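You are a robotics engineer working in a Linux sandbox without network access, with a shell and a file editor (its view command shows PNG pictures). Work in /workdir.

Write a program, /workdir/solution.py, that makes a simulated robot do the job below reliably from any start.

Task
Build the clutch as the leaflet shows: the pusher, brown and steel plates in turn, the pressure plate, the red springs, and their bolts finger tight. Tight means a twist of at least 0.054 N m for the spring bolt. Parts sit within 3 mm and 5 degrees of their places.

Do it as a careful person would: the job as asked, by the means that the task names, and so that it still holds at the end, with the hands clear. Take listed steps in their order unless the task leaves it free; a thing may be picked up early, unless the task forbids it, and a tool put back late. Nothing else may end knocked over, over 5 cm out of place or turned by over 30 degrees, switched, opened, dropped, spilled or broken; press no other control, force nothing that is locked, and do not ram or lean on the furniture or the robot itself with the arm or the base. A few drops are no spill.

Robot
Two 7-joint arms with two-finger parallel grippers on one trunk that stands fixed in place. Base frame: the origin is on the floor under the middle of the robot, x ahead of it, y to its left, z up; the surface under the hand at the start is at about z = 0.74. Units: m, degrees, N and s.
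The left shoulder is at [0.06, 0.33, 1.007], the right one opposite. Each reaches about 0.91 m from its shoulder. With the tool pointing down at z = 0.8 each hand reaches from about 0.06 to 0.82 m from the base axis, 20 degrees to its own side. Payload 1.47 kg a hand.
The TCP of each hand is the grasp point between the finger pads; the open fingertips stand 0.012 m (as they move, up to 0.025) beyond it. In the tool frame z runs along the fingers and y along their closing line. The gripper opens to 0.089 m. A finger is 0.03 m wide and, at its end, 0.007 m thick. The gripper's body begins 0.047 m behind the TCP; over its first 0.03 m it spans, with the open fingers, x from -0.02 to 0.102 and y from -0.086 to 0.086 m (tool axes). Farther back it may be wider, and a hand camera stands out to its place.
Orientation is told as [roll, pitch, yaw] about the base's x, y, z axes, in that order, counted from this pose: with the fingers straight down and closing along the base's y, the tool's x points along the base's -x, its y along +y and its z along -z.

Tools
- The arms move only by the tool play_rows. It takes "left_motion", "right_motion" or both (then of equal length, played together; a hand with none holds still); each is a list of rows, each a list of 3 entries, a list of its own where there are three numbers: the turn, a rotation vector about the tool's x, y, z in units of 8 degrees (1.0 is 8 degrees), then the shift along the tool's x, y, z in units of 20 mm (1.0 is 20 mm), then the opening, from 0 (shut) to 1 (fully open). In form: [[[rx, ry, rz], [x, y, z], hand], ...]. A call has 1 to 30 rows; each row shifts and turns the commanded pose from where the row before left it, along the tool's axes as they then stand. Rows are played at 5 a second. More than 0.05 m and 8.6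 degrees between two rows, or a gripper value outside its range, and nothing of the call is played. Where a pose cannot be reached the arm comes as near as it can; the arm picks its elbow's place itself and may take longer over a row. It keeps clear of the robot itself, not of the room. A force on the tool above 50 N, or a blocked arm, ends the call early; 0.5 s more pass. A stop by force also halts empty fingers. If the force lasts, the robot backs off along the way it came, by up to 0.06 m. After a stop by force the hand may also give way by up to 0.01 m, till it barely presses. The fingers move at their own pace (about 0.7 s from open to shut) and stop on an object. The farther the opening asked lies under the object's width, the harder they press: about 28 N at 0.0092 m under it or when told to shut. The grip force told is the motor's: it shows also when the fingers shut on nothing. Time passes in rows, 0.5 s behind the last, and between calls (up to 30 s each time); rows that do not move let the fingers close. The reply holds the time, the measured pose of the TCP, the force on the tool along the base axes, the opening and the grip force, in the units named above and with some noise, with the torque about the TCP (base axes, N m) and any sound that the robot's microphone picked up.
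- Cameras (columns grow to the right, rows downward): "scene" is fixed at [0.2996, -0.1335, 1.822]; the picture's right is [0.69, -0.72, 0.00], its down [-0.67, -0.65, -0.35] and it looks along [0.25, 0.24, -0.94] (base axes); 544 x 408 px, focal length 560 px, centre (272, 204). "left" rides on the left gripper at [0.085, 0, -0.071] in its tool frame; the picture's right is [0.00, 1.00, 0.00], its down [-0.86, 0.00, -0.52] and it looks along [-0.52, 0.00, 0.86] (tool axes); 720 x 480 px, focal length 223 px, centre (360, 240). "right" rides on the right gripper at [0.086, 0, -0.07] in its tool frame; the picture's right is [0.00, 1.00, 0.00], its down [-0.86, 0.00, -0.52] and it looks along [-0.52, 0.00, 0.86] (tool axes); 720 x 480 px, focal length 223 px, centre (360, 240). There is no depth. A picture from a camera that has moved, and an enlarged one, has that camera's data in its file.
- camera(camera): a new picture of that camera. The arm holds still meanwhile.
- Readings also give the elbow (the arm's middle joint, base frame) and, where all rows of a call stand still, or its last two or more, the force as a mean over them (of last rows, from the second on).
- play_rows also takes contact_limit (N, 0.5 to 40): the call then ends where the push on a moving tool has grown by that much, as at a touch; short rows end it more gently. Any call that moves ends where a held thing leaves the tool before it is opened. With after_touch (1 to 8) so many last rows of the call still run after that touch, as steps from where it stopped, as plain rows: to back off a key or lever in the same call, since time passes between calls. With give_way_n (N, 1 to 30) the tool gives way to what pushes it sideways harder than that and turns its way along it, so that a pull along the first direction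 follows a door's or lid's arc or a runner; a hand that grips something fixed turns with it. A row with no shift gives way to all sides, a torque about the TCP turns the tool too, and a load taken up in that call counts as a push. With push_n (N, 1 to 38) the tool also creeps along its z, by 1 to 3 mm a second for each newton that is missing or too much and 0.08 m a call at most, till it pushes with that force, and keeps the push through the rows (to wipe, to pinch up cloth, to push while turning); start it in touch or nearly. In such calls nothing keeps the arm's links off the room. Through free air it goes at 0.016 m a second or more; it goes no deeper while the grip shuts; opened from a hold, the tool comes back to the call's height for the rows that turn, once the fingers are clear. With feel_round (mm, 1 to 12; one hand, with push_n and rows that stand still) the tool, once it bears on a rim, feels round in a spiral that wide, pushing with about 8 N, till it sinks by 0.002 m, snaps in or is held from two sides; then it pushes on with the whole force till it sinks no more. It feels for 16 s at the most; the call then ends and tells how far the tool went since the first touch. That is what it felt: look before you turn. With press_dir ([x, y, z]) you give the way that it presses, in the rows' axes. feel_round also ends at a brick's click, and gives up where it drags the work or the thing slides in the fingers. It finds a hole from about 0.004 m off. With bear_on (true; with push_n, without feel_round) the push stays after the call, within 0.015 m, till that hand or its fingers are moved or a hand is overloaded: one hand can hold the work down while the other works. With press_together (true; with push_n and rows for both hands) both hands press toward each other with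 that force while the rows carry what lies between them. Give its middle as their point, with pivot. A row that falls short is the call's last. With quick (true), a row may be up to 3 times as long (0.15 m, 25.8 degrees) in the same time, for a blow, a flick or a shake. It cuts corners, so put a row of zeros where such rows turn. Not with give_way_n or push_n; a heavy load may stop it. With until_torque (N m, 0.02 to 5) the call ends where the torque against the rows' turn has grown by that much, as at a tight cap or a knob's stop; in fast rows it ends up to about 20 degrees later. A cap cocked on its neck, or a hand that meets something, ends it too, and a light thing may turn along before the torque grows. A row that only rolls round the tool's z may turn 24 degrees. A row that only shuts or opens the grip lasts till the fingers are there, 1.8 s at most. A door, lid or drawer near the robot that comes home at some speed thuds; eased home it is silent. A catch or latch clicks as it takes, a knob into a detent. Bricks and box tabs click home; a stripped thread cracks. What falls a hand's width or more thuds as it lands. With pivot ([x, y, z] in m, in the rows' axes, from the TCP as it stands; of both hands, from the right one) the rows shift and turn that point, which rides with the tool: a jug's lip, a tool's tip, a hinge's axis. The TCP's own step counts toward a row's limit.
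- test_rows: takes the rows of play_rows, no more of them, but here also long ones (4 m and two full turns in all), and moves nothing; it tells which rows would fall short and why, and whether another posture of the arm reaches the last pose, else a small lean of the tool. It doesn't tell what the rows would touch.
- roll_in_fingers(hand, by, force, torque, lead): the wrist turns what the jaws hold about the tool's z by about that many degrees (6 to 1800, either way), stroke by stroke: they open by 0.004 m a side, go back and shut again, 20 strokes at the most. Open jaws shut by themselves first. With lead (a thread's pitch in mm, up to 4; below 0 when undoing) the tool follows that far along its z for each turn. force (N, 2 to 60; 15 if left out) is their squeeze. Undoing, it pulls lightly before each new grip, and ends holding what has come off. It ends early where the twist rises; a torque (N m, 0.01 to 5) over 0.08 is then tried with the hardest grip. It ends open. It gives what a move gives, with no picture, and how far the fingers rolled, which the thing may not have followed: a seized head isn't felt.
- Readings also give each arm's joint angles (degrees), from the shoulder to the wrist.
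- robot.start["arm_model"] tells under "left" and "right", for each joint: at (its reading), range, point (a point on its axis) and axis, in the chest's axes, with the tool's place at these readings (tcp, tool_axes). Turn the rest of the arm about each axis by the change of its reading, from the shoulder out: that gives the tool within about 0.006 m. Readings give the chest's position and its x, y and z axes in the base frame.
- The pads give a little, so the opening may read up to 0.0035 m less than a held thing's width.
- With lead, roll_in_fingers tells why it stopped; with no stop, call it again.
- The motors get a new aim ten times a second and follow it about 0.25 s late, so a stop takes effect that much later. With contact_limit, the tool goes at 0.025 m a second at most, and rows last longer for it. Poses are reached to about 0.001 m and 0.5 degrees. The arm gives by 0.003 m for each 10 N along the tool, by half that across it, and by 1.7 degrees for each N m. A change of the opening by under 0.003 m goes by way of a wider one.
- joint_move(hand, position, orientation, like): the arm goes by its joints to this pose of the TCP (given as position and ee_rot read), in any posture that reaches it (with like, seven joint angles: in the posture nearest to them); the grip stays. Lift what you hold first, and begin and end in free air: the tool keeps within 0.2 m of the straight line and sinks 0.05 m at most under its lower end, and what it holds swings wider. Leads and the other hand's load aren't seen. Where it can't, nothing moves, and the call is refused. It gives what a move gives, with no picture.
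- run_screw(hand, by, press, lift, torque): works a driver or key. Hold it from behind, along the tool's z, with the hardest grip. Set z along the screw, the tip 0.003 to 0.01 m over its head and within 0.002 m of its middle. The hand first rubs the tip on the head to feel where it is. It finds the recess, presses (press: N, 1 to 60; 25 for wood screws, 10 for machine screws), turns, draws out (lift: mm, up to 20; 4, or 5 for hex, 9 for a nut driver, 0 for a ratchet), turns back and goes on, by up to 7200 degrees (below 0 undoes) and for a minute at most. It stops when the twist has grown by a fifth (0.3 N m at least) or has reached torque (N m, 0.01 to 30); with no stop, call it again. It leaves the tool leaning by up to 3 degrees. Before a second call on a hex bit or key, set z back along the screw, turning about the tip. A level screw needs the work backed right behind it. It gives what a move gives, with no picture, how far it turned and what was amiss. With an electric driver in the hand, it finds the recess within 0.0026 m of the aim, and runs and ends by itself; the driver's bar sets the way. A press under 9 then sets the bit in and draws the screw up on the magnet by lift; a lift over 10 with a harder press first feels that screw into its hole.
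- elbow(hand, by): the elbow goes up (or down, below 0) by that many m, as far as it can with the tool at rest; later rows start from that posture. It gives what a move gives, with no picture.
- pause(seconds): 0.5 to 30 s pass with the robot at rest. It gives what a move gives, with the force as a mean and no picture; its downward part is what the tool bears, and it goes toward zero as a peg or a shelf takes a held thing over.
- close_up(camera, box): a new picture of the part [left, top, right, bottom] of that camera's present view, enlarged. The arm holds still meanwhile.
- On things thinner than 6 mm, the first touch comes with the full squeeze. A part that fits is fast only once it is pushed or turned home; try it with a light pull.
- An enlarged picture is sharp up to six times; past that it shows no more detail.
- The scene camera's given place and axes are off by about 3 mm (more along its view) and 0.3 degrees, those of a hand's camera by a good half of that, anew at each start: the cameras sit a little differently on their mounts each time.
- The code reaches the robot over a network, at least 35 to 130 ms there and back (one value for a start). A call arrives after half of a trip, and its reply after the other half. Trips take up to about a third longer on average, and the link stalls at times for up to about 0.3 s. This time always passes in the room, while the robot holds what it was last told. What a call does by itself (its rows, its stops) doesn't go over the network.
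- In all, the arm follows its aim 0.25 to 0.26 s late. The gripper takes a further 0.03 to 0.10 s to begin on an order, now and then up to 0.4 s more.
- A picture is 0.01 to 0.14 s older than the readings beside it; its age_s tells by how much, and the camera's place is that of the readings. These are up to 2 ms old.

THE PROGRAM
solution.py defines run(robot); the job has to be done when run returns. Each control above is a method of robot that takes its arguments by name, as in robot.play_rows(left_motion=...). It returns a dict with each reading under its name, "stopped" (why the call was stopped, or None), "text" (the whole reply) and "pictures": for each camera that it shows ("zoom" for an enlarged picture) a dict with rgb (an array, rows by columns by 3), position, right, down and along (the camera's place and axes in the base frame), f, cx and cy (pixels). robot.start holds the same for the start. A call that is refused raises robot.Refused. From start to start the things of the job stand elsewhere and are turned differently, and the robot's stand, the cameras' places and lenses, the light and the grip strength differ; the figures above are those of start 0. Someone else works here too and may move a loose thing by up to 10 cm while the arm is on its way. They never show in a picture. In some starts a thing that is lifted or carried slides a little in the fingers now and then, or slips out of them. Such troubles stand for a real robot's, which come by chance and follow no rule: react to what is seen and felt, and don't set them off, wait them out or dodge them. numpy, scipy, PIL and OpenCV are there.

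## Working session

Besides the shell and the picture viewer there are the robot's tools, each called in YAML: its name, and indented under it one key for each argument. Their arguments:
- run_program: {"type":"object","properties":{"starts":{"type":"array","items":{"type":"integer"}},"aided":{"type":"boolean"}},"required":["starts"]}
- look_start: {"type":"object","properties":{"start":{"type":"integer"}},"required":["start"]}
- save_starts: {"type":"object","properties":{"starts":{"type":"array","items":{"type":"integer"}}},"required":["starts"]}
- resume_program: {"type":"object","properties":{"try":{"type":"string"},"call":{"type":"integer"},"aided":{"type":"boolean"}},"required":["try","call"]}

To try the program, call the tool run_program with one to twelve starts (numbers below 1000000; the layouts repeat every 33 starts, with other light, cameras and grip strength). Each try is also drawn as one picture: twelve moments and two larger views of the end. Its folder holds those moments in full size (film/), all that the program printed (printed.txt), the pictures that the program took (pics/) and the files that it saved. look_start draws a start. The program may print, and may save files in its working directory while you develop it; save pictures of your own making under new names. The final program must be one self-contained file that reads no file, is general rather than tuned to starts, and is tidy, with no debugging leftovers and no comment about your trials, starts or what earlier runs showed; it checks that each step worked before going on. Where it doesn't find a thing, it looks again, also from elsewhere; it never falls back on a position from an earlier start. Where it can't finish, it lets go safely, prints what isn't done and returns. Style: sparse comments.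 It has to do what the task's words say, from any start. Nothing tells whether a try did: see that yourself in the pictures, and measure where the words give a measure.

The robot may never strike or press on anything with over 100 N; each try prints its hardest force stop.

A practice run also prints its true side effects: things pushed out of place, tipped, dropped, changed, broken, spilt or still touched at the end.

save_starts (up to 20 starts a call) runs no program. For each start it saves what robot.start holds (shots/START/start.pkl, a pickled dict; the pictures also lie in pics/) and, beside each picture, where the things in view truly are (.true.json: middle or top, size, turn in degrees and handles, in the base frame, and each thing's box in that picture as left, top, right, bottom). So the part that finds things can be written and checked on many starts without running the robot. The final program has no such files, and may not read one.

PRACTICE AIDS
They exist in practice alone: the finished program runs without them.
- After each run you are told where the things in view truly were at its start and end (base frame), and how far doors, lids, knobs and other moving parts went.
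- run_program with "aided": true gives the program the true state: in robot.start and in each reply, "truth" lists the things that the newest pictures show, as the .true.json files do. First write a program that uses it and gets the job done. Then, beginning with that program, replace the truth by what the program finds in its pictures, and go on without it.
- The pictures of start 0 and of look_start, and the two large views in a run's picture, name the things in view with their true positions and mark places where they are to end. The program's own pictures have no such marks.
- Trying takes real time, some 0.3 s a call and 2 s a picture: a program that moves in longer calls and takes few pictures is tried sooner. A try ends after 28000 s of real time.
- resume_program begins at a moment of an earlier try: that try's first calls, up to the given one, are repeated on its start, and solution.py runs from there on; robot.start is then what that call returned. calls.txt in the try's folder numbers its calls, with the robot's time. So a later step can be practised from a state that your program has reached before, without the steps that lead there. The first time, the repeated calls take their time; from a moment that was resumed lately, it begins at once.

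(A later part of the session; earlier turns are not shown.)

```bash
cd /workdir && cat src/f_grasps.py
```

```text
# ---------------------------------------------------------------- free space and grasps

class Relief:
    """Heights over the table around a place, grown sideways by several margins."""
    MARGINS = {0: 7.0, 1: 4.0, 2: 2.2, 3: 1.2, 5: 0.5, 8: 0.15, 12: 0.0}
    HALF = 500

    def __init__(self, focus, things):
        self.corner = focus[:2] - self.HALF * MM
        outlines = []
        for pose, blocks, pegs in things:
            outlines += [pose.at(np.array([(x, y, top) for x in (x0, x1) for y in (y0, y1)]) * MM)
                         for x0, x1, y0, y1, top in blocks]
            outlines += [pose.at(circle(r, top, 24, (x, y))[:, 0] * MM) for x, y, r, top in pegs]
        heights = np.zeros((2 * self.HALF,) * 2, np.uint16)
        for outline in sorted(outlines, key=lambda points: points[:, 2].max()):
            top = max(0, round((outline[:, 2].max() - TABLE) / MM))
            cv2.fillConvexPoly(heights, cv2.convexHull(self.cells(outline)), top)
        self.maps = {margin: cv2.dilate(heights, disc(margin)) for margin in self.MARGINS}

    def cells(self, points):
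        return np.round((points[:, :2] - self.corner) / MM).astype(np.int32).clip(0, 2 * self.HALF - 1)

    def ground(self, points):
        """The points, set down on what lies under them."""
        x, y = self.cells(points).T
        return np.c_[points[:, :2], TABLE + self.maps[0][y, x] * MM]

    def risk(self, points):
        """0 where all points are well clear, more the closer they come, infinite if they touch."""
        x, y = self.cells(points).T
        above, risk = (points[:, 2] - TABLE) / MM, np.inf
        for margin, heights in self.maps.items():
            if (above < heights[y, x] + 1 + 0.15 * margin).any():
                break
            risk = self.MARGINS[margin]
        return risk


@dataclass(eq=False)
class Grasp:
    """A tool pose and the width between the pads; end is 0 for a hold that only serves to move a part elsewhere."""
    tool: Pose
    width: float
    cost: float = 0.0
    end: int = 1


def end_face(shape, pose, end):
    """The frame at one end of a part, its z pointing away from the part."""
    pose = pose if end > 0 else pose.flipped(shape.middle)
    return pose.shifted(shape.length * pose.axis)


def end_grasp(depth, pitch=0.0, offset=15):
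    """The tool in an end's frame, the pads' deepest corner `depth` mm down and `offset` mm beside the axis."""
    side, R = np.copysign(1, pitch), TOOL_DOWN @ turn(Y, pitch)
    return Pose(np.array([side * offset, 0, -depth]) * MM - R @ [-15 * MM * side, 0, TIP], R)


def end_grasps(shape, pose, pitches):
    """Ways to hold a part across its axis at one end."""
    for (end, width, start, depth), pitch, offset in product(shape.grips, pitches, (15, 10, 6, 2.5, 0, -2.5, -5)):
        tool = end_grasp(depth, pitch, offset)
        x, _, z = tool.local(np.arange(-depth + 0.25, -start, 0.5)[:, None] * Z * MM).T / MM
        inside = np.minimum(15 - np.abs(x), TIP / MM - z)
        contact = 0.5 * (inside > 1.5).sum()
        cost = 0.4 * max(0, 6 - contact) + 0.3 * max(0, 6 - inside.max()) + abs(pitch) / 90 + abs(x.mean()) / 40
        face = end_face(shape, pose, end)
        for roll in range(0, 360, 15) if contact >= 3 else ():
            yield Grasp(face.rolled(roll) @ tool, width * MM, cost, end)


def rough_grasps(shape, pose):
    """Ways to take a small part from above, best along or across its axis."""
    middle, body = pose.at(shape.middle), pose.at(shape.edges[:, 0])
    for off, lean, offset, depth in product(range(0, 360, 15), (0, 25, -25), (0, 10, -10), (5, 2)):
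        R = pointing_down(bearing(pose.axis) + off) @ turn(Y, lean)
        tool = Pose(middle + R @ [offset * MM, 0, depth * MM - TIP], R)
        across = tool.local(body)[:, 1]
        askew = abs(np.sin(np.radians(2 * off)) * np.sin(np.radians(pose.tilt)))
        if askew < 0.6:
            yield Grasp(tool.shifted(R[:, 1] * (across.max() + across.min()) / 2), round(np.ptp(across), 3),
                        3 * askew + abs(offset) / 15 + (5 - depth) / 3, 0)


def ring_grasps(shape, pose):
    """Ways to hold a ring across a tab or tooth, the deeper the better."""
    radius, width = (51.05, 18.3) if shape is BROWN else (47.8, 13.4)
    pitches = (0, 20, -20, 40, -40) if pose.tilt > 15 else (0,)
    for angle, side, depth, pitch in product(np.arange(0, 360, 1.5 * len(pitches)), (90, -90), (9.5, 6, 2.2, -1.2), pitches):
        off, R = abs(wrap(angle, shape.period)), pointing_down(angle + side) @ turn(Y, pitch)
        if off <= 16.5 and (depth > 3 or not pitch):
            tool = Pose((heading(angle) * radius - depth * Z) * MM - R @ (TIP * Z), R)
            yield Grasp(pose @ tool, width * MM, (off / 13) ** 4 + (9.5 - depth) / 3, int(not pitch))


def grasps(shape, pose):
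    if shape is COVER:
        found = list(end_grasps(shape, pose, (0.0, 15, -15, 30, -30) if pose.tilt > 15 else (0.0,)))
    elif shape.period:
        found = ring_grasps(shape, pose)
    else:
        pitches = np.outer([0.0, 10, 20, 30, 40, 55, 70, 80, 90], [1, -1]).ravel()
        found = [*end_grasps(shape, pose, pitches), *rough_grasps(shape, pose)]
    return [grasp for grasp in found if grasp.tool.tilt > 119]


def load_of(shape, held, width, end):
    """A part as it comes to lie between the pads; a spring's held end counts as its top."""
    if end and not shape.period:
        if shape is SPRING and end < 0:
            held, end = held.flipped(shape.middle), 1
        R = axes_from(Y, held.axis * [1, 0, 1])
        held = Pose(held.at(shape.middle) * [1, 0, 1] - R @ shape.middle, R)
    return Load(shape, held, width, end)


def can_place(load):
    """Whether a part can go to its seat as it is held."""
    shape, held = load.shape, load.pose
    pitch = np.degrees(np.arctan2(held.axis[0], -held.axis[2]))
    if load.end < 1 or shape is BOLT and load.width > 15 * MM:
        return False
    if shape is COVER:
        return held.tilt > 174 and np.linalg.norm(held.p[:2]) < 5 * MM and abs(wrap(held.yaw - 45, 90)) < 7
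    if shape.period:
        return held.tilt > 174
    if shape is PUSHER:
        return abs(pitch) < 4 and abs(held.p[0]) < 1.1 * MM and held.p[2] > TIP + 13.3 * MM
    return -16 < pitch < 42
```

```bash
cd /workdir && cat src/g_job.py
```

```text
# ---------------------------------------------------------------- finding, fetching and passing parts

class Workshop:
    """Both arms and what they know of the table and of the clutch so far."""

    def __init__(self, robot):
        latest = dict(robot.start)
        self.arms = [Arm(robot, name, latest) for name in ("left", "right")]
        self.arms[0].other, self.arms[1].other = self.arms[::-1]
        self.table = self.basket = None
        self.stack, self.covered, self.sprung, self.bolted = FIRST_PLATE, False, [], []
        self.surveys = 0

    def nearest_arm(self, place):
        return min(self.arms, key=lambda arm: np.linalg.norm(place - arm.shoulder))

    def overview(self, arm):
        """Views from high above the arm's half of the table, from other places each time."""
        spots = [(0.45, 0.36), (0.7, 0.36), (0.7, 0.08)] if arm.side > 0 else [(0.7, -0.2), (0.45, -0.2), (0.45, 0.08)]
        shift = 0.03 * heading(100 * self.surveys) * (self.surveys > 0)
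        R, views = pointing_down(180) @ turn(Y, 10), []
        width, height = arm.lens["rgb"].shape[1::-1]
        for x, y in spots:
            arm.move(Pose(np.array([x, y, TABLE + 0.45]) + shift - R @ arm.camera.p, R))
            views.append(arm.picture((width / 4, 0, 3 * width / 4, height / 2)))
        arm.park()
        arm.table_hue = commonest_hue([view.image for view in views])
        for view in views:
            view.table_hue = arm.table_hue
        return views

    def survey(self):
        for arm in self.arms:
            arm.park()
        views = [view for arm in self.arms for view in self.overview(arm)]
        self.surveys += 1
        self.table = Survey(views)
        found = self.table.basket
        self.basket = found.rolled(180 * round((self.basket.yaw - found.yaw) / 180)) if self.basket else found

    def calibrate(self, arm):
        """Finds how the camera sits on the hand from views of the basket all round."""
        arm.other.park()
        centre, views = self.basket.at(73 * MM * Z), []
        for yaw, point, lean in ((160, (86, 0, 200), 0), (160, (50, 60, 110), 0), (160, (50, -60, 110), 0),
                                 (160, (0, 0, 110), 30), (250, (40, 0, 110), 0), (70, (40, 0, 110), 0), (70, (110, 0, 120), 0)):
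            R = pointing_down(arm.outward(centre) + arm.side * yaw) @ turn(Y, lean)
            arm.move(Pose(centre - R @ point * MM, R))
            views.append(arm.look(centre, 0.05))
        basket, camera = fit(views, HUB, self.basket, (4, 3, 2, 1.2, 0.7, 0.5), (5, 5, 0.1, 0.01, 0.01, 5), arm.camera)
        if support(views, HUB, basket) < 0.5:
            raise Trouble("the basket is not where it was")
        self.basket, arm.camera = basket, camera

    def view_basket(self, arm):
        """Looks down into the basket and renews its pose."""
        arm.other.park()
        centre, posts, spread = self.basket.at(73 * MM * Z), post_tops(self.bolted), (3, 3, 0.01, 0.01, 0.01, 3)
        R = arm.facing(centre)
        arm.travel(Pose(centre + 0.2 * Z - R @ arm.camera.p, R))
        view = arm.look(centre, 0.075)
        turns = [self.basket.rolled(yaw).R for yaw in range(-20, 21, 2)]
        rough = search([view], BASKET, turns, self.basket.at(BASKET.middle), (15, 15, 0), 1.2 * MM)
        guesses = [self.basket, fit([view], BASKET, rough, (2, 1, 0.6), spread)]
        fits = [fit([view], posts, guess, (1.5, 1, 0.5), spread) for guess in guesses]
        agreement, basket = max(((support([view], posts, pose), pose) for pose in fits), key=lambda option: option[0])
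        if agreement < 0.35:
            raise Trouble("the basket cannot be made out")
        self.basket = basket
        return view

    def confirm_basket(self, views):
        if support(views, BASKET, self.basket, 0.8 * MM) < 0.22:
            raise Trouble("the basket is not where it was")

    def relief(self, without=None):
        table, basket = self.table, self.basket
        pegs = BASKET_PEGS + [(0, 0, 57, self.stack)] + [(*POSTS[k], 8.5, SPRING_SEAT + 26) for k in self.sprung]
        pegs += [(*POSTS[k], r, BOLT_SEAT + top) for k in self.bolted for r, top in ((9.5, 16), (6, 24))]
        things = [(basket, BASE_BLOCKS, pegs)] + [(basket.shifted(self.stack * MM * Z), [], COVER_PEGS)] * self.covered
        things += [(pose, LEAFLET_BLOCKS, []) for pose in table.leaflets] + [(pose, TRAY_BLOCKS, []) for pose in table.trays]
        things += [(pose, RACK_BLOCKS, RACK_PEGS) for pose in table.racks]
        for part in table.loose:
            if part is not without:
                shape = part.shapes[0]
                pegs = COVER_PEGS if shape is COVER else RING_PEGS if shape.period else [(0, 0, 13, 12)]
                things.append((flat(*part.place), [], pegs))
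        return Relief(np.array([0.6, basket.p[1]]), things)

    def views_of(self, place, radius, relief):
        """Views of a place from three sides that are well apart and not blocked."""
        arm, options = self.nearest_arm(place), []
        hand = hand_points(arm.opening)
        for sight in 0.375 * heading(np.arange(0, 360, 30)) + 0.927 * Z:
            hidden = relief.risk(place + sight * np.arange(0.008, 0.25, 0.004)[:, None]) > 1
            for R in (arm.facing(place, lean) for lean in (10, 20, 30, 40)):
                tool = Pose(place + 0.25 * sight - R @ arm.camera.p, R)
                if (sight @ R)[0] < 0.6 and tool.p[0] > 0.25 and arm.effort(tool) < 2 and not relief.risk(tool.at(hand) - 0.01 * Z):
                    options.append((sight, tool, 0.3 if hidden else 1))
                    break
        chosen = max(combinations(options, 3), default=(), key=lambda three: np.prod([weight for *_, weight in three])
                     * np.linalg.norm(np.cross(three[1][0] - three[0][0], three[2][0] - three[0][0])))
        arm.other.park()
        views = []
        for _, tool, _ in chosen:
            arm.move(*([tool] if views else arm.way_to(tool)))
            views.append(arm.look(place, radius))
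        return views

    def examine(self, part):
        """Takes a close look at a loose part; tells whether it is there."""
        plate = part.shapes[0].period
        views = self.views_of(part.place, 0.075 if plate else 0.03, self.relief(part))
        if not views:
            return False
        agreement, shape, pose = (recognise_plate(views, part.shapes[0], part.place, part.pose.axis if part.pose else Z)
                                  if plate else recognise_part(views, part.shapes, part.place))
        if agreement < (0.3 if plate else 0.4):
            return False
        part.shapes, part.place, part.pose = [shape], pose.at(shape.middle), pose
        if plate:
            self.table.trays = [fit(views, TRAY, tray, (2, 1.2, 0.7), (2, 2, 0.01, 0.01, 0.01, 1)) for tray in self.table.trays]
        return True

    def look_on_basket(self, shape):
        """Looks for a part that has fallen onto the basket, to be fetched next."""
        views = self.views_of(self.basket.at((self.stack + 15) * MM * Z), 0.135 if shape.period else 0.07, self.relief())
        agreement, _, pose = recognise_fallen(views, shape, self.basket, self.stack)
        if agreement > 0.35:
            self.table.loose.insert(0, Loose([shape], pose.at(shape.middle), pose))

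    def plan_grasp(self, part, placing):
        """The best arm and grasp; `placing(arm, load)` is what it then takes to place the part."""
        shape, relief, hands, options = part.shapes[0], self.relief(part), {}, []
        for grasp in grasps(shape, part.pose):
            efforts = [(arm.effort(grasp.tool), arm) for arm in self.arms]
            if min(effort for effort, _ in efforts) < np.inf:
                if grasp.width not in hands:
                    hands[grasp.width] = hand_points(grasp.width + 2 * FINGER_GAP, grasp.width)
                cost = grasp.cost + relief.risk(grasp.tool.at(hands[grasp.width]))
                options += [(cost + effort, arm, grasp) for effort, arm in efforts if cost + effort < np.inf]
        best, failed = [], []
        for cost, arm, grasp in sorted(options, key=lambda option: option[0]):
            if len(best) < 40 or cost < best[-1][0]:
                load = load_of(shape, grasp.tool.inverse() @ part.pose, grasp.width, grasp.end)
                onward = placing(arm, load) if grasp.end else np.inf
                best.append((cost + min(onward, 10), arm, replace(grasp, end=grasp.end if onward < 10 else 0)))
                best = sorted(best, key=lambda option: option[0])[:40]
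        for _, arm, grasp in best:
            if all(other is not arm or np.linalg.norm(R - grasp.tool.R) > 0.3 for other, R in failed):
                arm.other.park()
                if arm.would_reach(grasp.tool):
                    return arm, grasp
                failed.append((arm, grasp.tool.R))
        return None

    def pick_up(self, part, arm, grasp):
        shape, tool = part.shapes[0], grasp.tool
        arm.opening = grasp.width + 2 * FINGER_GAP
        arm.travel(tool.backed(0.032))
        view = arm.look(part.place, shape.radius + 0.01)
        seen = fit([view], shape, part.pose, (1, 0.6), (0.7, 0.7, 0.5, 1, 1, 1))
        if support([view], shape, seen) < 0.2:
            raise Trouble(f"the {shape.name} is no longer where it was")
        if arm.slide(tool, tool.axis, 6 * MM) > 1.5 * MM:
            arm.withdraw(-tool.axis, 0.02)
            raise Trouble(f"the fingers met something beside the {shape.name}")
        arm.settle(tool, 0.6 * MM, 3)
        if shape.period and 0 < part.pose.local(tool.at(TIP * Z))[2] < 2 * MM:
            arm.play([flat(0, 0, 0)] * 4, push_n=3)
        arm.take(shape, part.pose, grasp.width, grasp.end)
        self.table.loose.remove(part)
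        arm.withdraw(part.pose.axis if part.pose.tilt < 15 else Z, 0.02)

    def drag(self, part):
        """Draws a small part that offers no hold into the open, with the shut fingertips on its top."""
        relief, hand, options = self.relief(part), hand_points(0), []
        body = part.pose.at(part.shapes[0].edges[:, 0])
        top = body[body[:, 2] > body[:, 2].max() - 0.7 * MM].mean(0)
        around_it = np.concatenate([circle(r, 0, 36)[:, 0] for r in (8, 13, 18, 23)]) * MM + part.place
        for way in heading(np.arange(0, 360, 20)):
            blocked = sum(min(9, relief.risk(body + (ahead * way + 3 * Z) * MM)) for ahead in (7, 14))
            crowded = 30 * np.mean(relief.ground(around_it + 14 * MM * way)[:, 2] > part.place[2] - 4 * MM)
            for arm, yaw, offset in product(self.arms, range(0, 360, 45), (0, 5, 10)):
                R = pointing_down(bearing(way) + yaw)
                tool = Pose(top + offset * MM * way + TIP * Z, R)
                cost = blocked + crowded + arm.effort(tool) + offset / 5 + 2 * abs(R[:, 1] @ way)
                if cost < np.inf and (offset < 7 or yaw % 180 == 0):
                    options.append((cost + relief.risk(np.r_[tool.at(hand), tool.at(hand) + 0.02 * way]), arm, tool, way))
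        cost, arm, tool, way = min(options, key=lambda option: option[0], default=(np.inf,) * 4)
        if cost == np.inf:
            raise Trouble(f"the {part.shapes[0].name} cannot be reached")
        arm.other.park()
        arm.opening = 0
        arm.travel(tool.backed(0.012))
        arm.slide(tool.backed(-1.5 * MM), -Z, 3 * MM, limit=2)
        arm.play([flat(0, 0, 0)] * 2 + [Pose(tool.R.T @ way * 3 * MM, np.eye(3))] * 7, push_n=2.5)
        arm.withdraw(Z, 0.015)
        part.place = part.place + 14 * MM * way

    def shake_down(self, part):
        """Turns a ring that hangs on the splines or on the wall to and fro with the open fingertips, so that it drops."""
        arm, sweep = self.nearest_arm(part.place), part.shapes[0].period / 40
        arm.other.park()
        arm.opening = FULLY_OPEN
        touch = Pose(self.basket.p * [1, 1, 0] + (part.place[2] + OPEN_TIP) * Z, arm.facing(part.place))
        arm.travel(touch.backed(0.05))
        arm.settle(touch.backed(0.04))
        if arm.slide(touch.backed(-6 * MM), -Z, limit=3) < 0.016:
            arm.play([flat(0, 0, 1.2 * MM)] + [flat(0, 0, 0, way * 3 * sweep) for way in np.repeat([1, -1, -1, 1], 8)])
        arm.withdraw(Z, 0.04)

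    def fetch(self, shape, placing, left):
        """Picks up a part and returns the arm that holds it; with fewer than `left` in sight, one is missing."""
        holdless = []
        for _ in range(16):
            parts = [part for part in self.table.loose if shape in part.shapes]
            if left and (shape.period or len(parts) < left):
                self.look_on_basket(shape)
                self.table.loose += [part for part in self.table.faint if shape in part.shapes][:4]
                left = 0
            elif part := next((part for part in parts if part not in holdless), None):
                if not self.examine(part):
                    self.table.loose.remove(part)
                elif shape in part.shapes and (plan := self.plan_grasp(part, placing)):
                    arm, grasp = plan
                    self.pick_up(part, arm, grasp)
                    if grasp.end:
                        return arm
                    self.put_down(arm)
                elif shape.period and np.linalg.norm(self.basket.local(part.place)[:2]) < 0.02:
                    self.shake_down(part)
                    raise Trouble(f"the {shape.name} was caught in the basket")
                elif shape in part.shapes:
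                    holdless.append(part)
            elif holdless and not shape.period:
                self.drag(holdless.pop())
            else:
                break
        raise Trouble(f"no {shape.name} could be found and reached")

    def measure_load(self, arm, views):
        """Finds how a part now lies in the fingers."""
        load, tool = arm.load, arm.pose
        find = follow_plate if load.shape.period else follow_part
        agreement, pose = find(views, load.shape, tool, tool @ load.pose)
        if agreement < 0.25:
            raise Trouble(f"the {load.shape.name} cannot be made out in the fingers")
        load.pose = tool.inverse() @ pose

    def plan_meeting(self, giver, reach):
        """Poses for both hands in which the other one, at `reach` from the free end, can take a part over."""
        taker, load, options = giver.other, giver.load, []
        place = np.array([0.46, self.basket.p[1] - np.copysign(0.14, self.basket.p[1]), TABLE + 0.25])
        face = end_face(load.shape, load.pose, -load.end)
        for lean in (90, 70, 50):
            R = turn(X, -taker.side * lean) @ pointing_down(180)
            taking = Pose(place - R @ (TIP * Z), R)
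            for roll in range(0, 360, 15):
                giving = taking @ (face.rolled(roll) @ reach).inverse()
                if giving.tilt > 85 and np.linalg.norm(giving.at(giver.camera.p) - taking.at(taker.camera.p)) > 0.12:
                    options.append((giver.effort(giving) + taker.effort(taking), giving, taking))
        for effort, giving, taking in sorted(options, key=lambda option: option[0])[:12]:
            if effort < np.inf and giver.would_reach(giving):
                return giving, taking
        raise Trouble("the hands cannot meet")

    def hand_over(self, giver):
        """Passes a small part to the other hand, which takes it squarely by its free end."""
        taker, shape = giver.other, giver.load.shape
        end, width, _, depth = next(grip for grip in shape.grips if grip[0] != giver.load.end)
        taker.park()
        giving, taking = self.plan_meeting(giver, end_grasp(depth))
        giver.travel(giving)
        taker.opening = width * MM + 2 * FINGER_GAP
        taker.move(taking.backed(0.12), taking.backed(0.035))
        middle = (giver.pose @ giver.load.pose).at(shape.middle)
        self.measure_load(giver, [arm.look(middle, 0.025) for arm in self.arms])

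        part = giver.pose @ giver.load.pose
        face = end_face(shape, part, end)
        gap = min(face.local(giver.pose.at([(x, 0, TIP) for x in (-15 * MM, 15 * MM)]))[:, 2] / -MM)
        aim = face @ end_grasp(min(depth, gap - 2.5))
        taking = Pose(aim.p, swing(taking.axis, aim.axis) @ taking.R)
        taker.settle(taking.backed((depth + 4) * MM), 0.8 * MM)
        if taker.slide(taking, taking.axis) > 1.5 * MM:
            taker.withdraw(-taking.axis, 0.03)
            raise Trouble("the hands did not meet")
        taker.settle(taking)
        taker.take(shape, part, width * MM, end)
        giver.release(2 * FINGER_GAP)
        giver.withdraw(-giver.pose.axis, 0.02)
        giver.move(giver.pose.backed(0.08))
        giver.park()
        return taker

    def free_spot(self, arm):
        """A tool pose that has the load just over a free place on a tray or on the table, and that place."""
        load, relief, options = arm.load, self.relief(), []
        if load.shape.period:
            spots = [tray.at(np.array([x, y, 20]) * MM) for tray in self.table.trays for x, y in product((-70, 70), repeat=2)]
            room, yaws = 60, range(-90, 91, 30)
        else:
            spots = relief.ground(np.array(list(product(np.arange(0.37, 0.66, 0.02), self.basket.p[1] + np.arange(-0.3, 0.31, 0.02)))))
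            spots, room, yaws = spots[spots[:, 2] < TABLE + 0.01], 34, (0,)
        area = np.concatenate([circle(r, 4, 36)[:, 0] for r in range(room, 0, -6)]) * MM
        hand = hand_points(load.width + 2 * FINGER_GAP)
        for spot, yaw in product(spots, yaws):
            R = turn(Z, yaw) @ arm.facing(spot)
            if load.shape.period:
                level = rotvec_of(swing(R @ load.pose.axis, Z))
                R = spin(level * min(1, 0.7 / (np.linalg.norm(level) + 1e-9))) @ R
            middle, lowest = R @ load.pose.at(load.shape.middle), (np.r_[load.body, hand] @ R[2]).min()
            tool = Pose(spot - [middle[0], middle[1], lowest - 1.5 * MM], R)
            cost = arm.effort(tool) + min(8, relief.risk(spot + area)) + relief.risk(tool.at(hand) + 2 * MM * Z)
            options.append((cost + 2 * np.linalg.norm(tool.p - arm.pose.p), tool, spot))
        cost, tool, spot = min(options, key=lambda option: option[0], default=(np.inf, None, None))
        if cost == np.inf:
            raise Trouble(f"there is no room for the {load.shape.name}")
        return tool, spot

    def put_down(self, arm):
        shape, (tool, spot) = arm.load.shape, self.free_spot(arm)
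        arm.other.park()
        arm.travel(tool.shifted(0.04 * Z))
        arm.slide(tool, -Z, 6 * MM, limit=3)
        arm.release(2 * FINGER_GAP)
        arm.withdraw(-tool.axis, 0.03)
        self.table.loose.insert(0, Loose([shape], spot + (3 if shape.period else 10) * MM * Z))

    def clear_hands(self):
        """Leaves both hands empty and parked, as far as that goes."""
        for arm in sorted(self.arms, key=lambda arm: arm.load is not None):
            for _ in range(2):
                try:
                    if arm.load:
                        self.put_down(arm)
                    arm.opening = min(max(arm.opening, arm.width + 2 * FINGER_GAP), FULLY_OPEN)
                    arm.park()
                    break
                except Trouble as trouble:
                    print(f"While clearing the {arm.name} hand: {trouble}")
```

```bash
cd /workdir && cat src/h_job.py; cat xt.py; cat build.sh; cat tr.sh
```

```text
# ---------------------------------------------------------------- the job

class Clutch:
    """The steps of the leaflet. After a mishap, a step is told how many parts of its kind are `left`."""

    def __init__(self, robot):
        self.shop = Workshop(robot)

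    def seat(self, height, post=None):
        return self.shop.basket.at(np.array([*(POSTS[post] if post is not None else (0, 0)), height]) * MM)

    def seating(self, arm, load, place):
        """The effort and the easiest tool pose that has a load upright at a place, clear of the posts and in line with them."""
        shape, held, basket = load.shape, load.pose, self.shop.basket
        yaws = basket.yaw + np.arange(0, 360, 90)
        if shape.period:
            turned = [bearing(pointing_down(yaw + 45 * (shape is COVER)) @ held.R[:, 0]) for yaw in yaws]
            yaws = [yaw + wrap(basket.yaw - yaw, shape.period) for yaw in turned]
        else:
            yaws = yaws + 12 if shape is PUSHER else range(0, 360, 15)
        tools = [flat(*place, yaw) @ held.inverse() for yaw in yaws] if can_place(load) else []
        return min(((arm.effort(tool), tool) for tool in tools), key=lambda option: option[0], default=(np.inf, None))

    def placing(self, place, arm, load):
        """The effort to bring a load to a place, passing it from hand to hand if need be."""
        shape, effort = load.shape, self.seating(arm, load, place)[0]
        if effort < np.inf or shape.period:
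            return effort
        _, width, _, depth = shape.grips[0]
        square = load_of(shape, (end_face(shape, flat(0, 0, 0), 1) @ end_grasp(depth)).inverse(), width * MM, 1)
        if load.end < 0 or shape is SPRING:
            return 3 + self.seating(arm.other, square, place)[0]
        return 6 + self.seating(arm, square, place)[0]

    def plate_tool(self, arm, height):
        effort, tool = self.seating(arm, arm.load, self.seat(height))
        if effort == np.inf:
            raise Trouble(f"the {arm.load.shape.name} has turned in the fingers")
        return tool

    def check_plate(self, arm):
        view = arm.look((arm.pose @ arm.load.pose).p, 0.075)
        self.shop.measure_load(arm, [view])
        return view

    def insert_plate(self, shape, left):
        shop = self.shop
        arm = shop.fetch(shape, partial(self.placing, self.seat(POST_TOP)), left)
        self.check_plate(arm)
        for _ in range(3):
            arm.travel(self.plate_tool(arm, POST_TOP + 45))
            view = self.check_plate(arm)
            shop.confirm_basket([view, arm.look(self.seat(40), 0.11)])
            hover = self.plate_tool(arm, POST_TOP + 10)
            fingertips = hover.at([(x, 0, TIP) for x in (-15 * MM, 15 * MM)])[:, 2].min()
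            low = hover.shifted(Z * (self.seat(90 if shape is COVER else WALL_TOP + 1)[2] - fingertips))
            arm.settle(hover, 0.6 * MM)
            if arm.slide(low, -Z, 6 * MM) < 3 * MM:
                arm.settle(Pose(np.r_[low.p[:2], arm.pose.p[2]], low.R), tries=4)
                arm.release(4 * MM)
                arm.withdraw(Z, 0.035)
                return arm
            arm.withdraw(Z, hover.p[2] - arm.pose.p[2])
        raise Trouble(f"the {shape.name} does not go into the basket")

    def plate_is_seated(self, arm, shape):
        view = self.shop.view_basket(arm)
        seat = Pose(self.seat(self.shop.stack), self.shop.basket.R)
        plate = fit([view], shape, seat, (1.5, 1, 0.5), (1, 1, 3, 1, 1, 2))
        brown = view.share("brown", seat.at(circle(49.5, 3, 90)[:, 0] * MM))
        return (support([view], shape, plate) > 0.3 and abs(plate.p[2] - seat.p[2]) < 3 * MM and plate.tilt < 2.5
                and (brown > 0.3) == (shape is BROWN))

    def bring_watcher(self, arm, place):
        """Has the idle hand look at a place from the side; returns all who look."""
        watcher = arm.other
        for lean, rise, off in ((lean, rise, off) for lean, rise in ((70, 0.05), (55, 0.11)) for off in (0, 25, -25, 50, -50)):
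            yaw = watcher.side * 90 + off
            R = pointing_down(yaw) @ turn(Y, lean)
            tool = Pose(place + 0.21 * heading(yaw) + rise * Z - R @ watcher.camera.p, R)
            if watcher.effort(tool) < np.inf and watcher.would_reach(tool):
                watcher.travel(tool)
                return [arm, watcher]
        return [arm]

    def lower_part(self, arm, R, post, enough, aim):
        """Lowers the load to the height `aim`, feeling for the way if need be; tells whether it got below `enough`."""
        above, low = (Pose(self.seat(height, post) - R @ arm.load.pose.p, R) for height in (POST_TOP + 3, aim))
        slack = (enough - aim) * MM
        arm.settle(above, 0.3 * MM)
        if arm.slide(low, -Z, 4 * MM) > slack and post is not None:
            arm.play([flat(0, 0, 0)] * 3, push_n=8, feel_round=2.5, press_dir=(-R[2]).tolist())
            arm.slide(Pose(np.r_[arm.pose.p[:2], low.p[2]], R), -Z, 4 * MM)
        if arm.pose.p[2] - low.p[2] < slack and np.linalg.norm((arm.pose.p - low.p)[:2]) < 3 * MM:
            return True
        arm.withdraw(Z, above.p[2] - arm.pose.p[2] + 0.005)
        return False

    def insert_part(self, shape, left, post, enough, aim):
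        """Fetches a small part, lowers it onto a post or into the shaft and lets it go."""
        shop, place, lookers = self.shop, self.seat(POST_TOP + 55, post), []
        arm = shop.fetch(shape, partial(self.placing, place), left)
        for _ in range(7):
            load = arm.load
            effort, hover = self.seating(arm, load, place)
            if effort == np.inf:
                arm, lookers = shop.hand_over(arm), []
                continue
            arm.move(*([hover] if lookers else arm.way_to(hover)))
            lookers = lookers or self.bring_watcher(arm, place)
            shop.measure_load(arm, [looker.look(place + 0.008 * Z, 0.03) for looker in lookers])
            shop.confirm_basket([looker.look(self.seat(40), 0.11) for looker in lookers])
            if can_place(load) and self.lower_part(arm, swing((hover @ load.pose).axis, Z) @ hover.R, post, enough, aim):
                arm.release(1.6 * MM if shape is PUSHER else 6 * MM)
                if shape is PUSHER:
                    # Open fingers would wedge between the posts.
                    arm.grip(9 * MM)
                    if arm.width > 12 * MM:
                        arm.load = load
                        arm.grip(0)
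                arm.withdraw(Z, 0.035 if shape is PUSHER else 0.02)
                if not arm.load:
                    return arm
        raise Trouble(f"the {shape.name} does not go into its place")

    def pusher_is_seated(self, arm):
        view = self.shop.view_basket(arm)
        seat = flat(*self.seat(PUSHER_SEAT))
        pusher = fit([view], PUSHER, seat, (1, 0.5), (0.5, 0.5, 2, 0.01, 0.01, 0.01))
        return (support([view], PUSHER, pusher) > max(0.3, support([view], BORE, self.shop.basket) + 0.15)
                and np.linalg.norm(pusher.p - seat.p) < 4 * MM)

    def spring_shows(self, arm, post):
        """Whether the top of a spring shows round a post, with no bolt over it."""
        view = self.shop.view_basket(arm)
        return view.share("red", self.seat(SPRING_SEAT + 26, post) + circle(7.1, 0, 36)[:, 0] * MM) > 0.4

    def bolt_height(self, arm, post, R):
        """How far the bolt in a post stands over its seat, in mm."""
        arm.opening = 11.2 * MM + 2 * FINGER_GAP
        arm.travel(Pose(self.seat(POST_TOP + 40, post) + TIP * Z, R))
        view, found = arm.look(self.seat(POST_TOP + 6, post), 0.025), []
        for height in np.arange(0, 12, 2):
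            bolt = fit([view], BOLT, flat(*self.seat(BOLT_SEAT + height, post)), (1.2, 0.7, 0.4), (0.15, 0.15, 2, 0.5, 0.5, 0.01))
            found.append((support([view], BOLT, bolt), (bolt.p[2] - self.seat(BOLT_SEAT)[2]) / MM))
        agreement, height = max(found)
        if agreement < 0.25:
            raise Trouble("the bolt cannot be made out")
        return height

    def tighten(self, post):
        """Runs a bolt in with the fingers until it is down and has twice refused to turn."""
        arm = self.shop.nearest_arm(self.seat(POST_TOP, post))
        arm.other.park()
        R, stops = arm.facing(self.seat(POST_TOP, post)), 0
        for _ in range(9):
            height = self.bolt_height(arm, post, R)
            if stops >= 2 and height < 1.2:
                return
            tool = Pose(self.seat(BOLT_SEAT + height + 17, post) + TIP * Z, R)
            arm.settle(tool.shifted(10 * MM * Z), 0.8 * MM)
            arm.slide(tool, -Z)
            arm.settle(Pose(np.r_[tool.p[:2], arm.pose.p[2]], R))
            reply = arm.call("roll_in_fingers", hand=arm.name, by=1800, lead=1.0, torque=0.12, force=15)
            stops = stops + 1 if reply["stopped"] and "twist" in reply["stopped"] else 0
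            arm.opening = arm.width
            arm.withdraw(Z, 0.012)
        raise Trouble("the bolt does not get tight")

    @property
    def near_arm(self):
        return self.shop.nearest_arm(self.seat(0))

    def prepare(self, _):
        for arm in self.shop.arms:
            self.shop.calibrate(arm)
        self.shop.survey()
        self.shop.view_basket(self.near_arm)

    def pusher(self, left):
        if not (left and self.pusher_is_seated(self.near_arm)):
            if not self.pusher_is_seated(self.insert_part(PUSHER, left, None, SHAFT_TOP + 4, SHAFT_TOP + 1)):
                raise Trouble("the pusher does not sit in the shaft")

    def plate(self, shape, left):
        if not (left and self.plate_is_seated(self.near_arm, shape)):
            if not self.plate_is_seated(self.insert_plate(shape, left), shape):
                raise Trouble(f"the {shape.name} does not lie flat in the basket")
        self.shop.stack += {BROWN: 3, STEEL: 1.5, COVER: 0}[shape]
        self.shop.covered = shape is COVER

    def spring(self, post, left):
        if not (left and self.spring_shows(self.near_arm, post)):
            if not self.spring_shows(self.insert_part(SPRING, left, post, POST_TOP - 5, POST_TOP - 11), post):
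                raise Trouble("the spring does not stand on its post")
        self.shop.sprung.append(post)

    def bolt(self, post, left):
        if self.spring_shows(self.near_arm, post):
            if self.spring_shows(self.insert_part(BOLT, left, post, POST_TOP - 4.5, POST_TOP - 7.5), post):
                raise Trouble("the bolt does not stand in its post")
        self.tighten(post)
        self.shop.bolted.append(post)

    def steps(self):
        """The kind of part and the action of each step."""
        return ([("survey", self.prepare), (PUSHER.name, self.pusher)]
                + [(shape.name, partial(self.plate, shape)) for shape in [BROWN, STEEL] * 3 + [BROWN, COVER]]
                + [(SPRING.name, partial(self.spring, post)) for post in range(4)]
                + [(BOLT.name, partial(self.bolt, post)) for post in (0, 2, 1, 3)])

    def attempt(self, name, step, left):
        """Does a step, looking over the table afresh after each mishap."""
        for tried in range(8):
            try:
                if tried or self.shop.table is None:
                    self.shop.survey()
                step(left if tried else 0)
                return True
            except Trouble as trouble:
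                print(f"Trouble with the {name}: {trouble}")
                self.shop.clear_hands()
        return False


def run(robot):
    clutch = Clutch(robot)
    steps = clutch.steps()
    while steps and clutch.attempt(*steps[0], sum(name == steps[0][0] for name, _ in steps)):
        steps.pop(0)
    clutch.shop.clear_hands()
    print("Not done: " + ", ".join(name for name, _ in steps) if steps else "The clutch is built.")


# ---- dev tracing
import pickle,time,os,sys,traceback,resource
_T={'tag':'','n':0,'last':None}
_log=open('trace.txt','w',buffering=1)
def ps(P): return f"{(P.p*1e3).round(1)} y{P.yaw:.1f} t{P.tilt:.1f}"
def _f(x):
    if isinstance(x,Pose): return ps(x)
    if isinstance(x,Shape): return x.name
    if isinstance(x,Arm): return x.name
    if isinstance(x,Loose): return f"{[s.name for s in x.shapes]}@{(x.place*1e3).round(0)}"
    if isinstance(x,Load): return f'L({x.shape.name} e{x.end})'
    if isinstance(x,Grasp): return f"G(end{x.end} {ps(x.tool)} c{x.cost:.1f})"
    if isinstance(x,(tuple,list)): return '('+', '.join(_f(y) for y in x)+')' if len(x)<8 else '[..]'
    if isinstance(x,View): return f"v{getattr(x,'n','')}"
    if isinstance(x,(float,np.floating)): return f"{x:.4g}"
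    if isinstance(x,np.ndarray): return str(x.round(3)) if x.size<4 else 'M'
    if callable(x) or isinstance(x,(Workshop,Clutch)): return ''
    return str(x)
def tr(*a):
    print(f"{_T['last']['t'] if _T['last'] else 0:7.1f} c{_T['n']} cpu{time.process_time():.0f}",*a,file=_log)
def _wrap(cls,name,extra=None,tag=False):
    f=getattr(cls,name) if cls else globals()[name]
    def g(*a,**k):
        if tag: _T['tag']=name; tr('>',name,*[_f(x) for x in a])
        try: r=f(*a,**k)
        except Trouble as e: tr('!',name,e); raise
        tr(' ',name,*[_f(x) for x in a],'->',_f(r),extra(*a) if extra else ''); return r
    if cls: setattr(cls,name,g)
    else: globals()[name]=g
_call=Arm.call
def _c(self,tool,**k):
    _T['last']=self.latest; _T['n']+=1; r=_call(self,tool,**k)
    if r.get('stopped') and tool!='close_up': tr('   stop',self.name,r['stopped'][:110],r.get(self.name+'_wrist_force'))
    odd=[x for x in r if not x.startswith(('left_','right_','chest','text','truth','pictures','stopped')) and x!='t' and 'allow a turn' not in x]
    if odd and tool!='close_up': tr('   note',self.name,tool,{x[:70]:str(r[x])[:60] for x in odd})
    return r
Arm.call=_c
_pf=open('log.pkl','wb'); _pic=Arm.picture; _T['v']=0
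def _p(self,box):
    v=_pic(self,box); p=dict(self.latest['pictures']['zoom']); p['rgb']=cv2.imencode('.png',p['rgb'])[1]; v.n=_T['v']; _T['v']+=1
    pickle.dump(dict(tag=_T['tag'],hand=self.name,pic=p,hands=[(T.p,T.R,o) for T,o in v.hands],camera=(self.camera.p,self.camera.R),hue=self.table_hue,t=self.latest['t'],truth=self.latest.get('truth')),_pf); _pf.flush(); return v
Arm.picture=_p
_sup=support
def support(views,shape,pose,*a,**k):
    s=_sup(views,shape,pose,*a,**k)
    if sys._getframe(1).f_code.co_name not in ('refine','follow_plate','follow_part','<genexpr>'): tr('     sup',sys._getframe(1).f_code.co_name,_f(views),shape.name,ps(pose),f"{s:.2f}")
    return s
_wrap(View,'share')
for n in ('recognise_part','recognise_plate','recognise_fallen'): _wrap(None,n)
for n in ('examine','pick_up','hand_over','put_down','look_on_basket','drag','shake_down'): _wrap(Workshop,n,tag=True)
_wrap(Workshop,'survey',lambda s:ps(s.basket)+' T'+_f(s.table.trays)+' R'+_f(s.table.racks)+' '+' '.join(f"{l.shapes[0].name[:3]}{(l.place*1e3).round().astype(int).tolist()}" for l in s.table.loose),True)
_wrap(Workshop,'calibrate',lambda s,a:str((a.camera.p*1e3).round(1)),True)
for n in ('plan_grasp','plan_meeting'): _wrap(Workshop,n)
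_wrap(Workshop,'measure_load',lambda s,a,v:ps(a.load.pose)+f' sup {_sup(v,a.load.shape,a.pose@a.load.pose):.2f}')
_wrap(Workshop,'view_basket',lambda s,a:ps(s.basket),True)
for n in ('insert_plate','insert_part','tighten','plate_is_seated','pusher_is_seated','spring_shows'): _wrap(Clutch,n,tag=True)
for n in ('bolt_height','bring_watcher','lower_part'): _wrap(Clutch,n)
_wrap(Clutch,'check_plate',tag=True)
_sl=Arm.slide
def _s(self,end,way,*a,**k):
    r=_sl(self,end,way,*a,**k)
    if r>1.2*MM: tr('   short',self.name,f'{r*1e3:.1f}',ps(self.pose))
    return r
Arm.slide=_s
_wrap(Arm,'take',lambda a,*_:f"w{a.width*1e3:.1f}")
_wrap(Arm,'release',lambda a,*_:f"tool {ps(a.pose)} w{a.width*1e3:.1f}")
_wrap(Arm,'jump',lambda a,*_:str(a.latest[a.name+'_joint angles']))
_wr=Arm.would_reach
def _w(self,t):
    _T['n']+=1; r=_wr(self,t)
    if not r: tr('   would not reach',self.name,ps(t))
    return r
Arm.would_reach=_w
_at=Clutch.attempt
def _a(self,name,step,left):
    tr('=====',name,left,f'rss{resource.getrusage(0).ru_maxrss//1024}'); return _at(self,name,step,left)
Clutch.attempt=_a
#!/bin/bash
# usage: build.sh [extra]  -> solution.py ; lib.py is the same without the extra
cd /workdir; cat src/*.py > lib.py; cat lib.py "$@" > solution.py; python3 -m py_compile solution.py
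#!/bin/bash
# tr.sh run pattern
grep -v "allow a turn[^,]*, [^,]*$" runs/$1/trace.txt | grep -E "$2" | sed 's/cpu[0-9]* *//; s/  */ /g' | cut -c1-${3:-170}
```

```bash
cd /workdir && cat a3.py; cat p1.py; cat dev.py dv.py ed1.py; cat p3.py; ls runs | tail -30; ls shots | tr '\n' ' '
```

```text
from p1 import *
from collections import Counter
def P_(x,y,z,yaw,tilt,az): return Pose(np.array([x,y,z])*MM,swing(Z,np.sin(np.radians(tilt))*heading(az)+np.cos(np.radians(tilt))*Z))
for run,ns,c in (('238',(205,206,207),(.778,.03,.75)),('262',(206,207,208),(.779,.025,.752)),('258',(198,199,200),(.774,.058,.75))):
    L=loadlog('030_start'+run); V=[mk(L[n]) for n in ns]
    s,sh,P=recognise_part(V,[BOLT],np.array(c)); C,W=shop_for('030_start'+run); W.table.loose=[]
    print(run,ps(P),'az',round(bearing(P.axis)),'leaflet',[ps(l) for l in W.table.leaflets], (W.table.leaflets[0].local(P.p)*1e3).round(1))
    pickle.dump((P.p,P.R),open(f'v/P{run}.pkl','wb'))
    rel=W.relief(); cnt=Counter()
    for g in grasps(BOLT,P):
        e=min(a.effort(g.tool) for a in W.arms); r=rel.risk(g.tool.at(hand_points(g.width+2*FINGER_GAP,g.width)))
        cnt[(g.end,e<np.inf,r<np.inf)]+=1
    print(sorted(cnt.items()))
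    # leaflet foot from the close views
    lf=W.table.leaflets[0]; E=Shape('l',[line((0,y,0),(0,y+10,0),4) for y in range(-200,200,10)])
    best=sorted([(round(support(V,E,lf.shifted(lf.R@[dx*MM,0,0]).shifted(dz*MM*Z),.4*MM),2),dx,dz) for dx in np.arange(-8,14,.5) for dz in (0,1,2,3,4,6)])[-4:]; print(best)
from dev import *
import sys,os
class Fake:
    Refused=KeyError
    def __init__(s,n): s.start=pickle.load(open(f'shots/{n}/start.pkl','rb'))
def shop_for(run):
    n=int(run.split('start')[1])%33; C=Clutch(Fake(n)); W=C.shop; f=f'v/S_{run}.pkl'
    if not os.path.exists(f): pickle.dump(Survey(survey_views(run)),open(f,'wb'))
    S=pickle.load(open(f,'rb')); by={s.name:s for s in (BROWN,STEEL,COVER,BOLT,PUSHER,SPRING)}
    for l in S.loose: l.shapes=[by[s.name] for s in l.shapes]
    S.loose=[l for l in S.loose if abs(l.place[1]-S.basket.p[1])<.41]
    W.table=S; W.basket=S.basket
    for a in W.arms: a.would_reach=lambda t:True; a.park=lambda:None
    return C,W
from lib import *
from dv import sheet
import time,pickle
def loadlog(run,pick=None):
    f=open(f'/workdir/runs/{run}/log.pkl','rb'); L=[]
    try:
        while 1:
            e=pickle.load(f); L+=e if isinstance(e,list) else [e]
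    except (EOFError,pickle.UnpicklingError): pass
    return L
def mk(e):
    p=dict(e['pic']); p['rgb']=cv2.imdecode(p['rgb'],1)
    hands=[(Pose(a,b),o) for a,b,o in e['hands']] if 'hands' in e else [(Pose(*e['pose']),e.get('opening',.089))]
    hue=e.get('hue'); return View(p,Pose(*e['camera']),hands,np.array([.23,-.35],np.float32) if hue is None else hue)
def draw(v,items=(),crop=None,scale=1):
    im=np.ascontiguousarray(v.image[...,::-1].astype(np.uint8))
    if scale!=1: im=cv2.resize(im,None,fx=scale,fy=scale,interpolation=cv2.INTER_CUBIC)
    for sh,P in items:
        for u in (v.project(v.outline(sh,P)[0])+.5)*scale-.5: cv2.circle(im,(int(u[0]*16),int(u[1]*16)),18,(0,255,0),-1,cv2.LINE_AA,4)
    if crop:
        u=(v.project(items[0][1].at(items[0][0].middle))*scale).astype(int).clip(0,np.array(im.shape[1::-1])); im=cv2.copyMakeBorder(im,*[crop]*4,cv2.BORDER_CONSTANT)[u[1]:u[1]+2*crop,u[0]:u[0]+2*crop]
    return im
def ps(P): return f"{(P.p*1e3).round(1)} yaw {P.yaw:.1f} tilt {P.tilt:.1f}"
def survey_views(run):
    L=[e for e in loadlog(run) if e['tag']=='survey'][:6]; V=[mk(e) for e in L]
    for h in ('left','right'):
        hue=commonest_hue([v.image for v,e in zip(V,L) if e['hand']==h])
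        for v,e in zip(V,L):
            if e['hand']==h: v.table_hue=hue
    return V
import pickle, numpy as np, cv2
def load(run): return {e['tag']:e for e in pickle.load(open(f'/workdir/runs/{run}/log.pkl','rb'))}
def bgr(p): return np.ascontiguousarray(p['rgb'][...,::-1])
def sheet(ims,cols,name='m',scale=1):
    h=max(i.shape[0] for i in ims); w=max(i.shape[1] for i in ims)
    ims=[cv2.copyMakeBorder(i if i.ndim==3 else cv2.cvtColor(i,cv2.COLOR_GRAY2BGR),0,h-i.shape[0],0,w-i.shape[1],cv2.BORDER_CONSTANT) for i in ims]
    while len(ims)%cols: ims.append(np.zeros_like(ims[0]))
    m=np.vstack([np.hstack(ims[i:i+cols]) for i in range(0,len(ims),cols)])
    if scale!=1: m=cv2.resize(m,None,fx=scale,fy=scale,interpolation=cv2.INTER_AREA if scale<1 else cv2.INTER_CUBIC)
    cv2.imwrite(f'/workdir/v/{name}.png',m)
def proj(p,X):
    d=np.asarray(X,float)-p['position']; z=d@p['along']
    return np.stack([p['cx']+p['f']*(d@p['right'])/z,p['cy']+p['f']*(d@p['down'])/z],-1)
def ortho(p,c,half,res):
    g=np.arange(-half,half,res)+res/2
    X=np.stack([c[0]-g[:,None]+0*g[None],c[1]-g[None]+0*g[:,None],np.full((len(g),len(g)),c[2])],-1)
    uv=(proj(p,X)-0.5).astype(np.float32)
    return cv2.remap(bgr(p),uv[...,0],uv[...,1],cv2.INTER_CUBIC)
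def loadlog(run):
    L=pickle.load(open(f'/workdir/runs/{run}/log.pkl','rb'))
    for e in L: e['pic']['rgb']=cv2.imdecode(e['pic']['rgb'],1)
    return L
import re
def sub(path,a,b,n=1):
    s=open(path).read(); assert s.count(a)>=1,(path,a); assert n==0 or s.count(a)==n,(path,a,s.count(a)); open(path,'w').write(s.replace(a,b))
def between(path,a,b,new):
    s=open(path).read(); i=s.index(a); j=s.index(b,i+1); open(path,'w').write(s[:i]+new+s[j:])
from p1 import *
from collections import Counter
rng=np.random.default_rng(int(sys.argv[2])); C,W=shop_for(sys.argv[1]); mode=sys.argv[3]
W.table.loose=[l for l in W.table.loose if not l.shapes[0].period]
if mode=='cover': W.stack=61.5; W.covered=True; W.sprung=[0,1,2]
rel=W.relief(); res=Counter()
def cloud(sh):
    return np.concatenate([sh.edges[:,0]]+[circle(r/MM,z/MM,16)[:,0]*MM for r,a,b in sh.rounds for z in np.linspace(a,b,5)])
n=0; t0=time.time()
while n<int(sys.argv[4]):
    sh,tilt=[(SPRING,90),(SPRING,0),(BOLT,119),(BOLT,180),(BOLT,65),(BOLT,0),(PUSHER,180),(PUSHER,0),(PUSHER,70),(PUSHER,90)][rng.integers(10 if mode=='table' else 5)]
    xy=W.basket.p[:2]+(rng.uniform([-.15,-.25],[.27,.25]) if mode=='table' else rng.uniform(-.045,.045,2))
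    if xy[0]<.33: continue
    R=turn(Z,rng.uniform(0,360))@turn(Y,tilt); P=Pose(np.r_[xy,0]-R@sh.middle,R); pts=P.at(cloud(sh)); g=rel.ground(pts)[:,2]
    lift=g-pts[:,2]; P=P.shifted(Z*lift.max())
    if lift.max()-(g.min()-pts[:,2].min())>.003 or (mode=='table' and g.max()>.755): continue
    n+=1; part=Loose([sh],P.at(sh.middle),P); place=C.seat(112,None if sh is PUSHER else 3)
    pl=W.plan_grasp(part,partial(C.placing,place))
    if pl:
        arm,g=pl; c=C.placing(place,arm,load_of(sh,g.tool.inverse()@P,g.width,g.end)) if g.end else 99
        k='direct' if c<3 else 'one' if c<6 else 'two' if c<10 else 'move'
        risk=rel.risk(g.tool.at(hand_points(g.width+2*FINGER_GAP,g.width)))
        k+='!'*int(risk>=4)
    else: k='NONE'; print('none',sh.name,tilt,(part.place*1e3).round(),(W.basket.local(part.place)*1e3).round(),'az',round(bearing(P.axis)))
    res[(sh.name,tilt,k)]+=1
print(round((time.time()-t0)/n,1),'s each'); print('; '.join(f"{a}{b} {k}:{v}" for (a,b,k),v in sorted(res.items())))
025_start15
025_start16
025_start24
025_start29
025_start6
025_start7
025_start8
026_start100
026_start114
026_start121
027_start114
027_start121
027_start133
028_start114
028_start121
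028_start133
029_start199
029_start200
029_start202
029_start204
029_start212
029_start219
030_start232
030_start235
030_start238
030_start245
030_start252
030_start258
030_start261
030_start262
0 1 10 11 12 13 14 15 16 17 18 19 2 20 21 22 23 24 25 26 27 28 29 3 30 31 32 4 5 6 7 8 9 
```

```bash
cd /workdir; df -h . | tail -1; du -sh runs
```

```text
/dev/vda        252G  5.8G   76G   8% /
4.2G	runs
```

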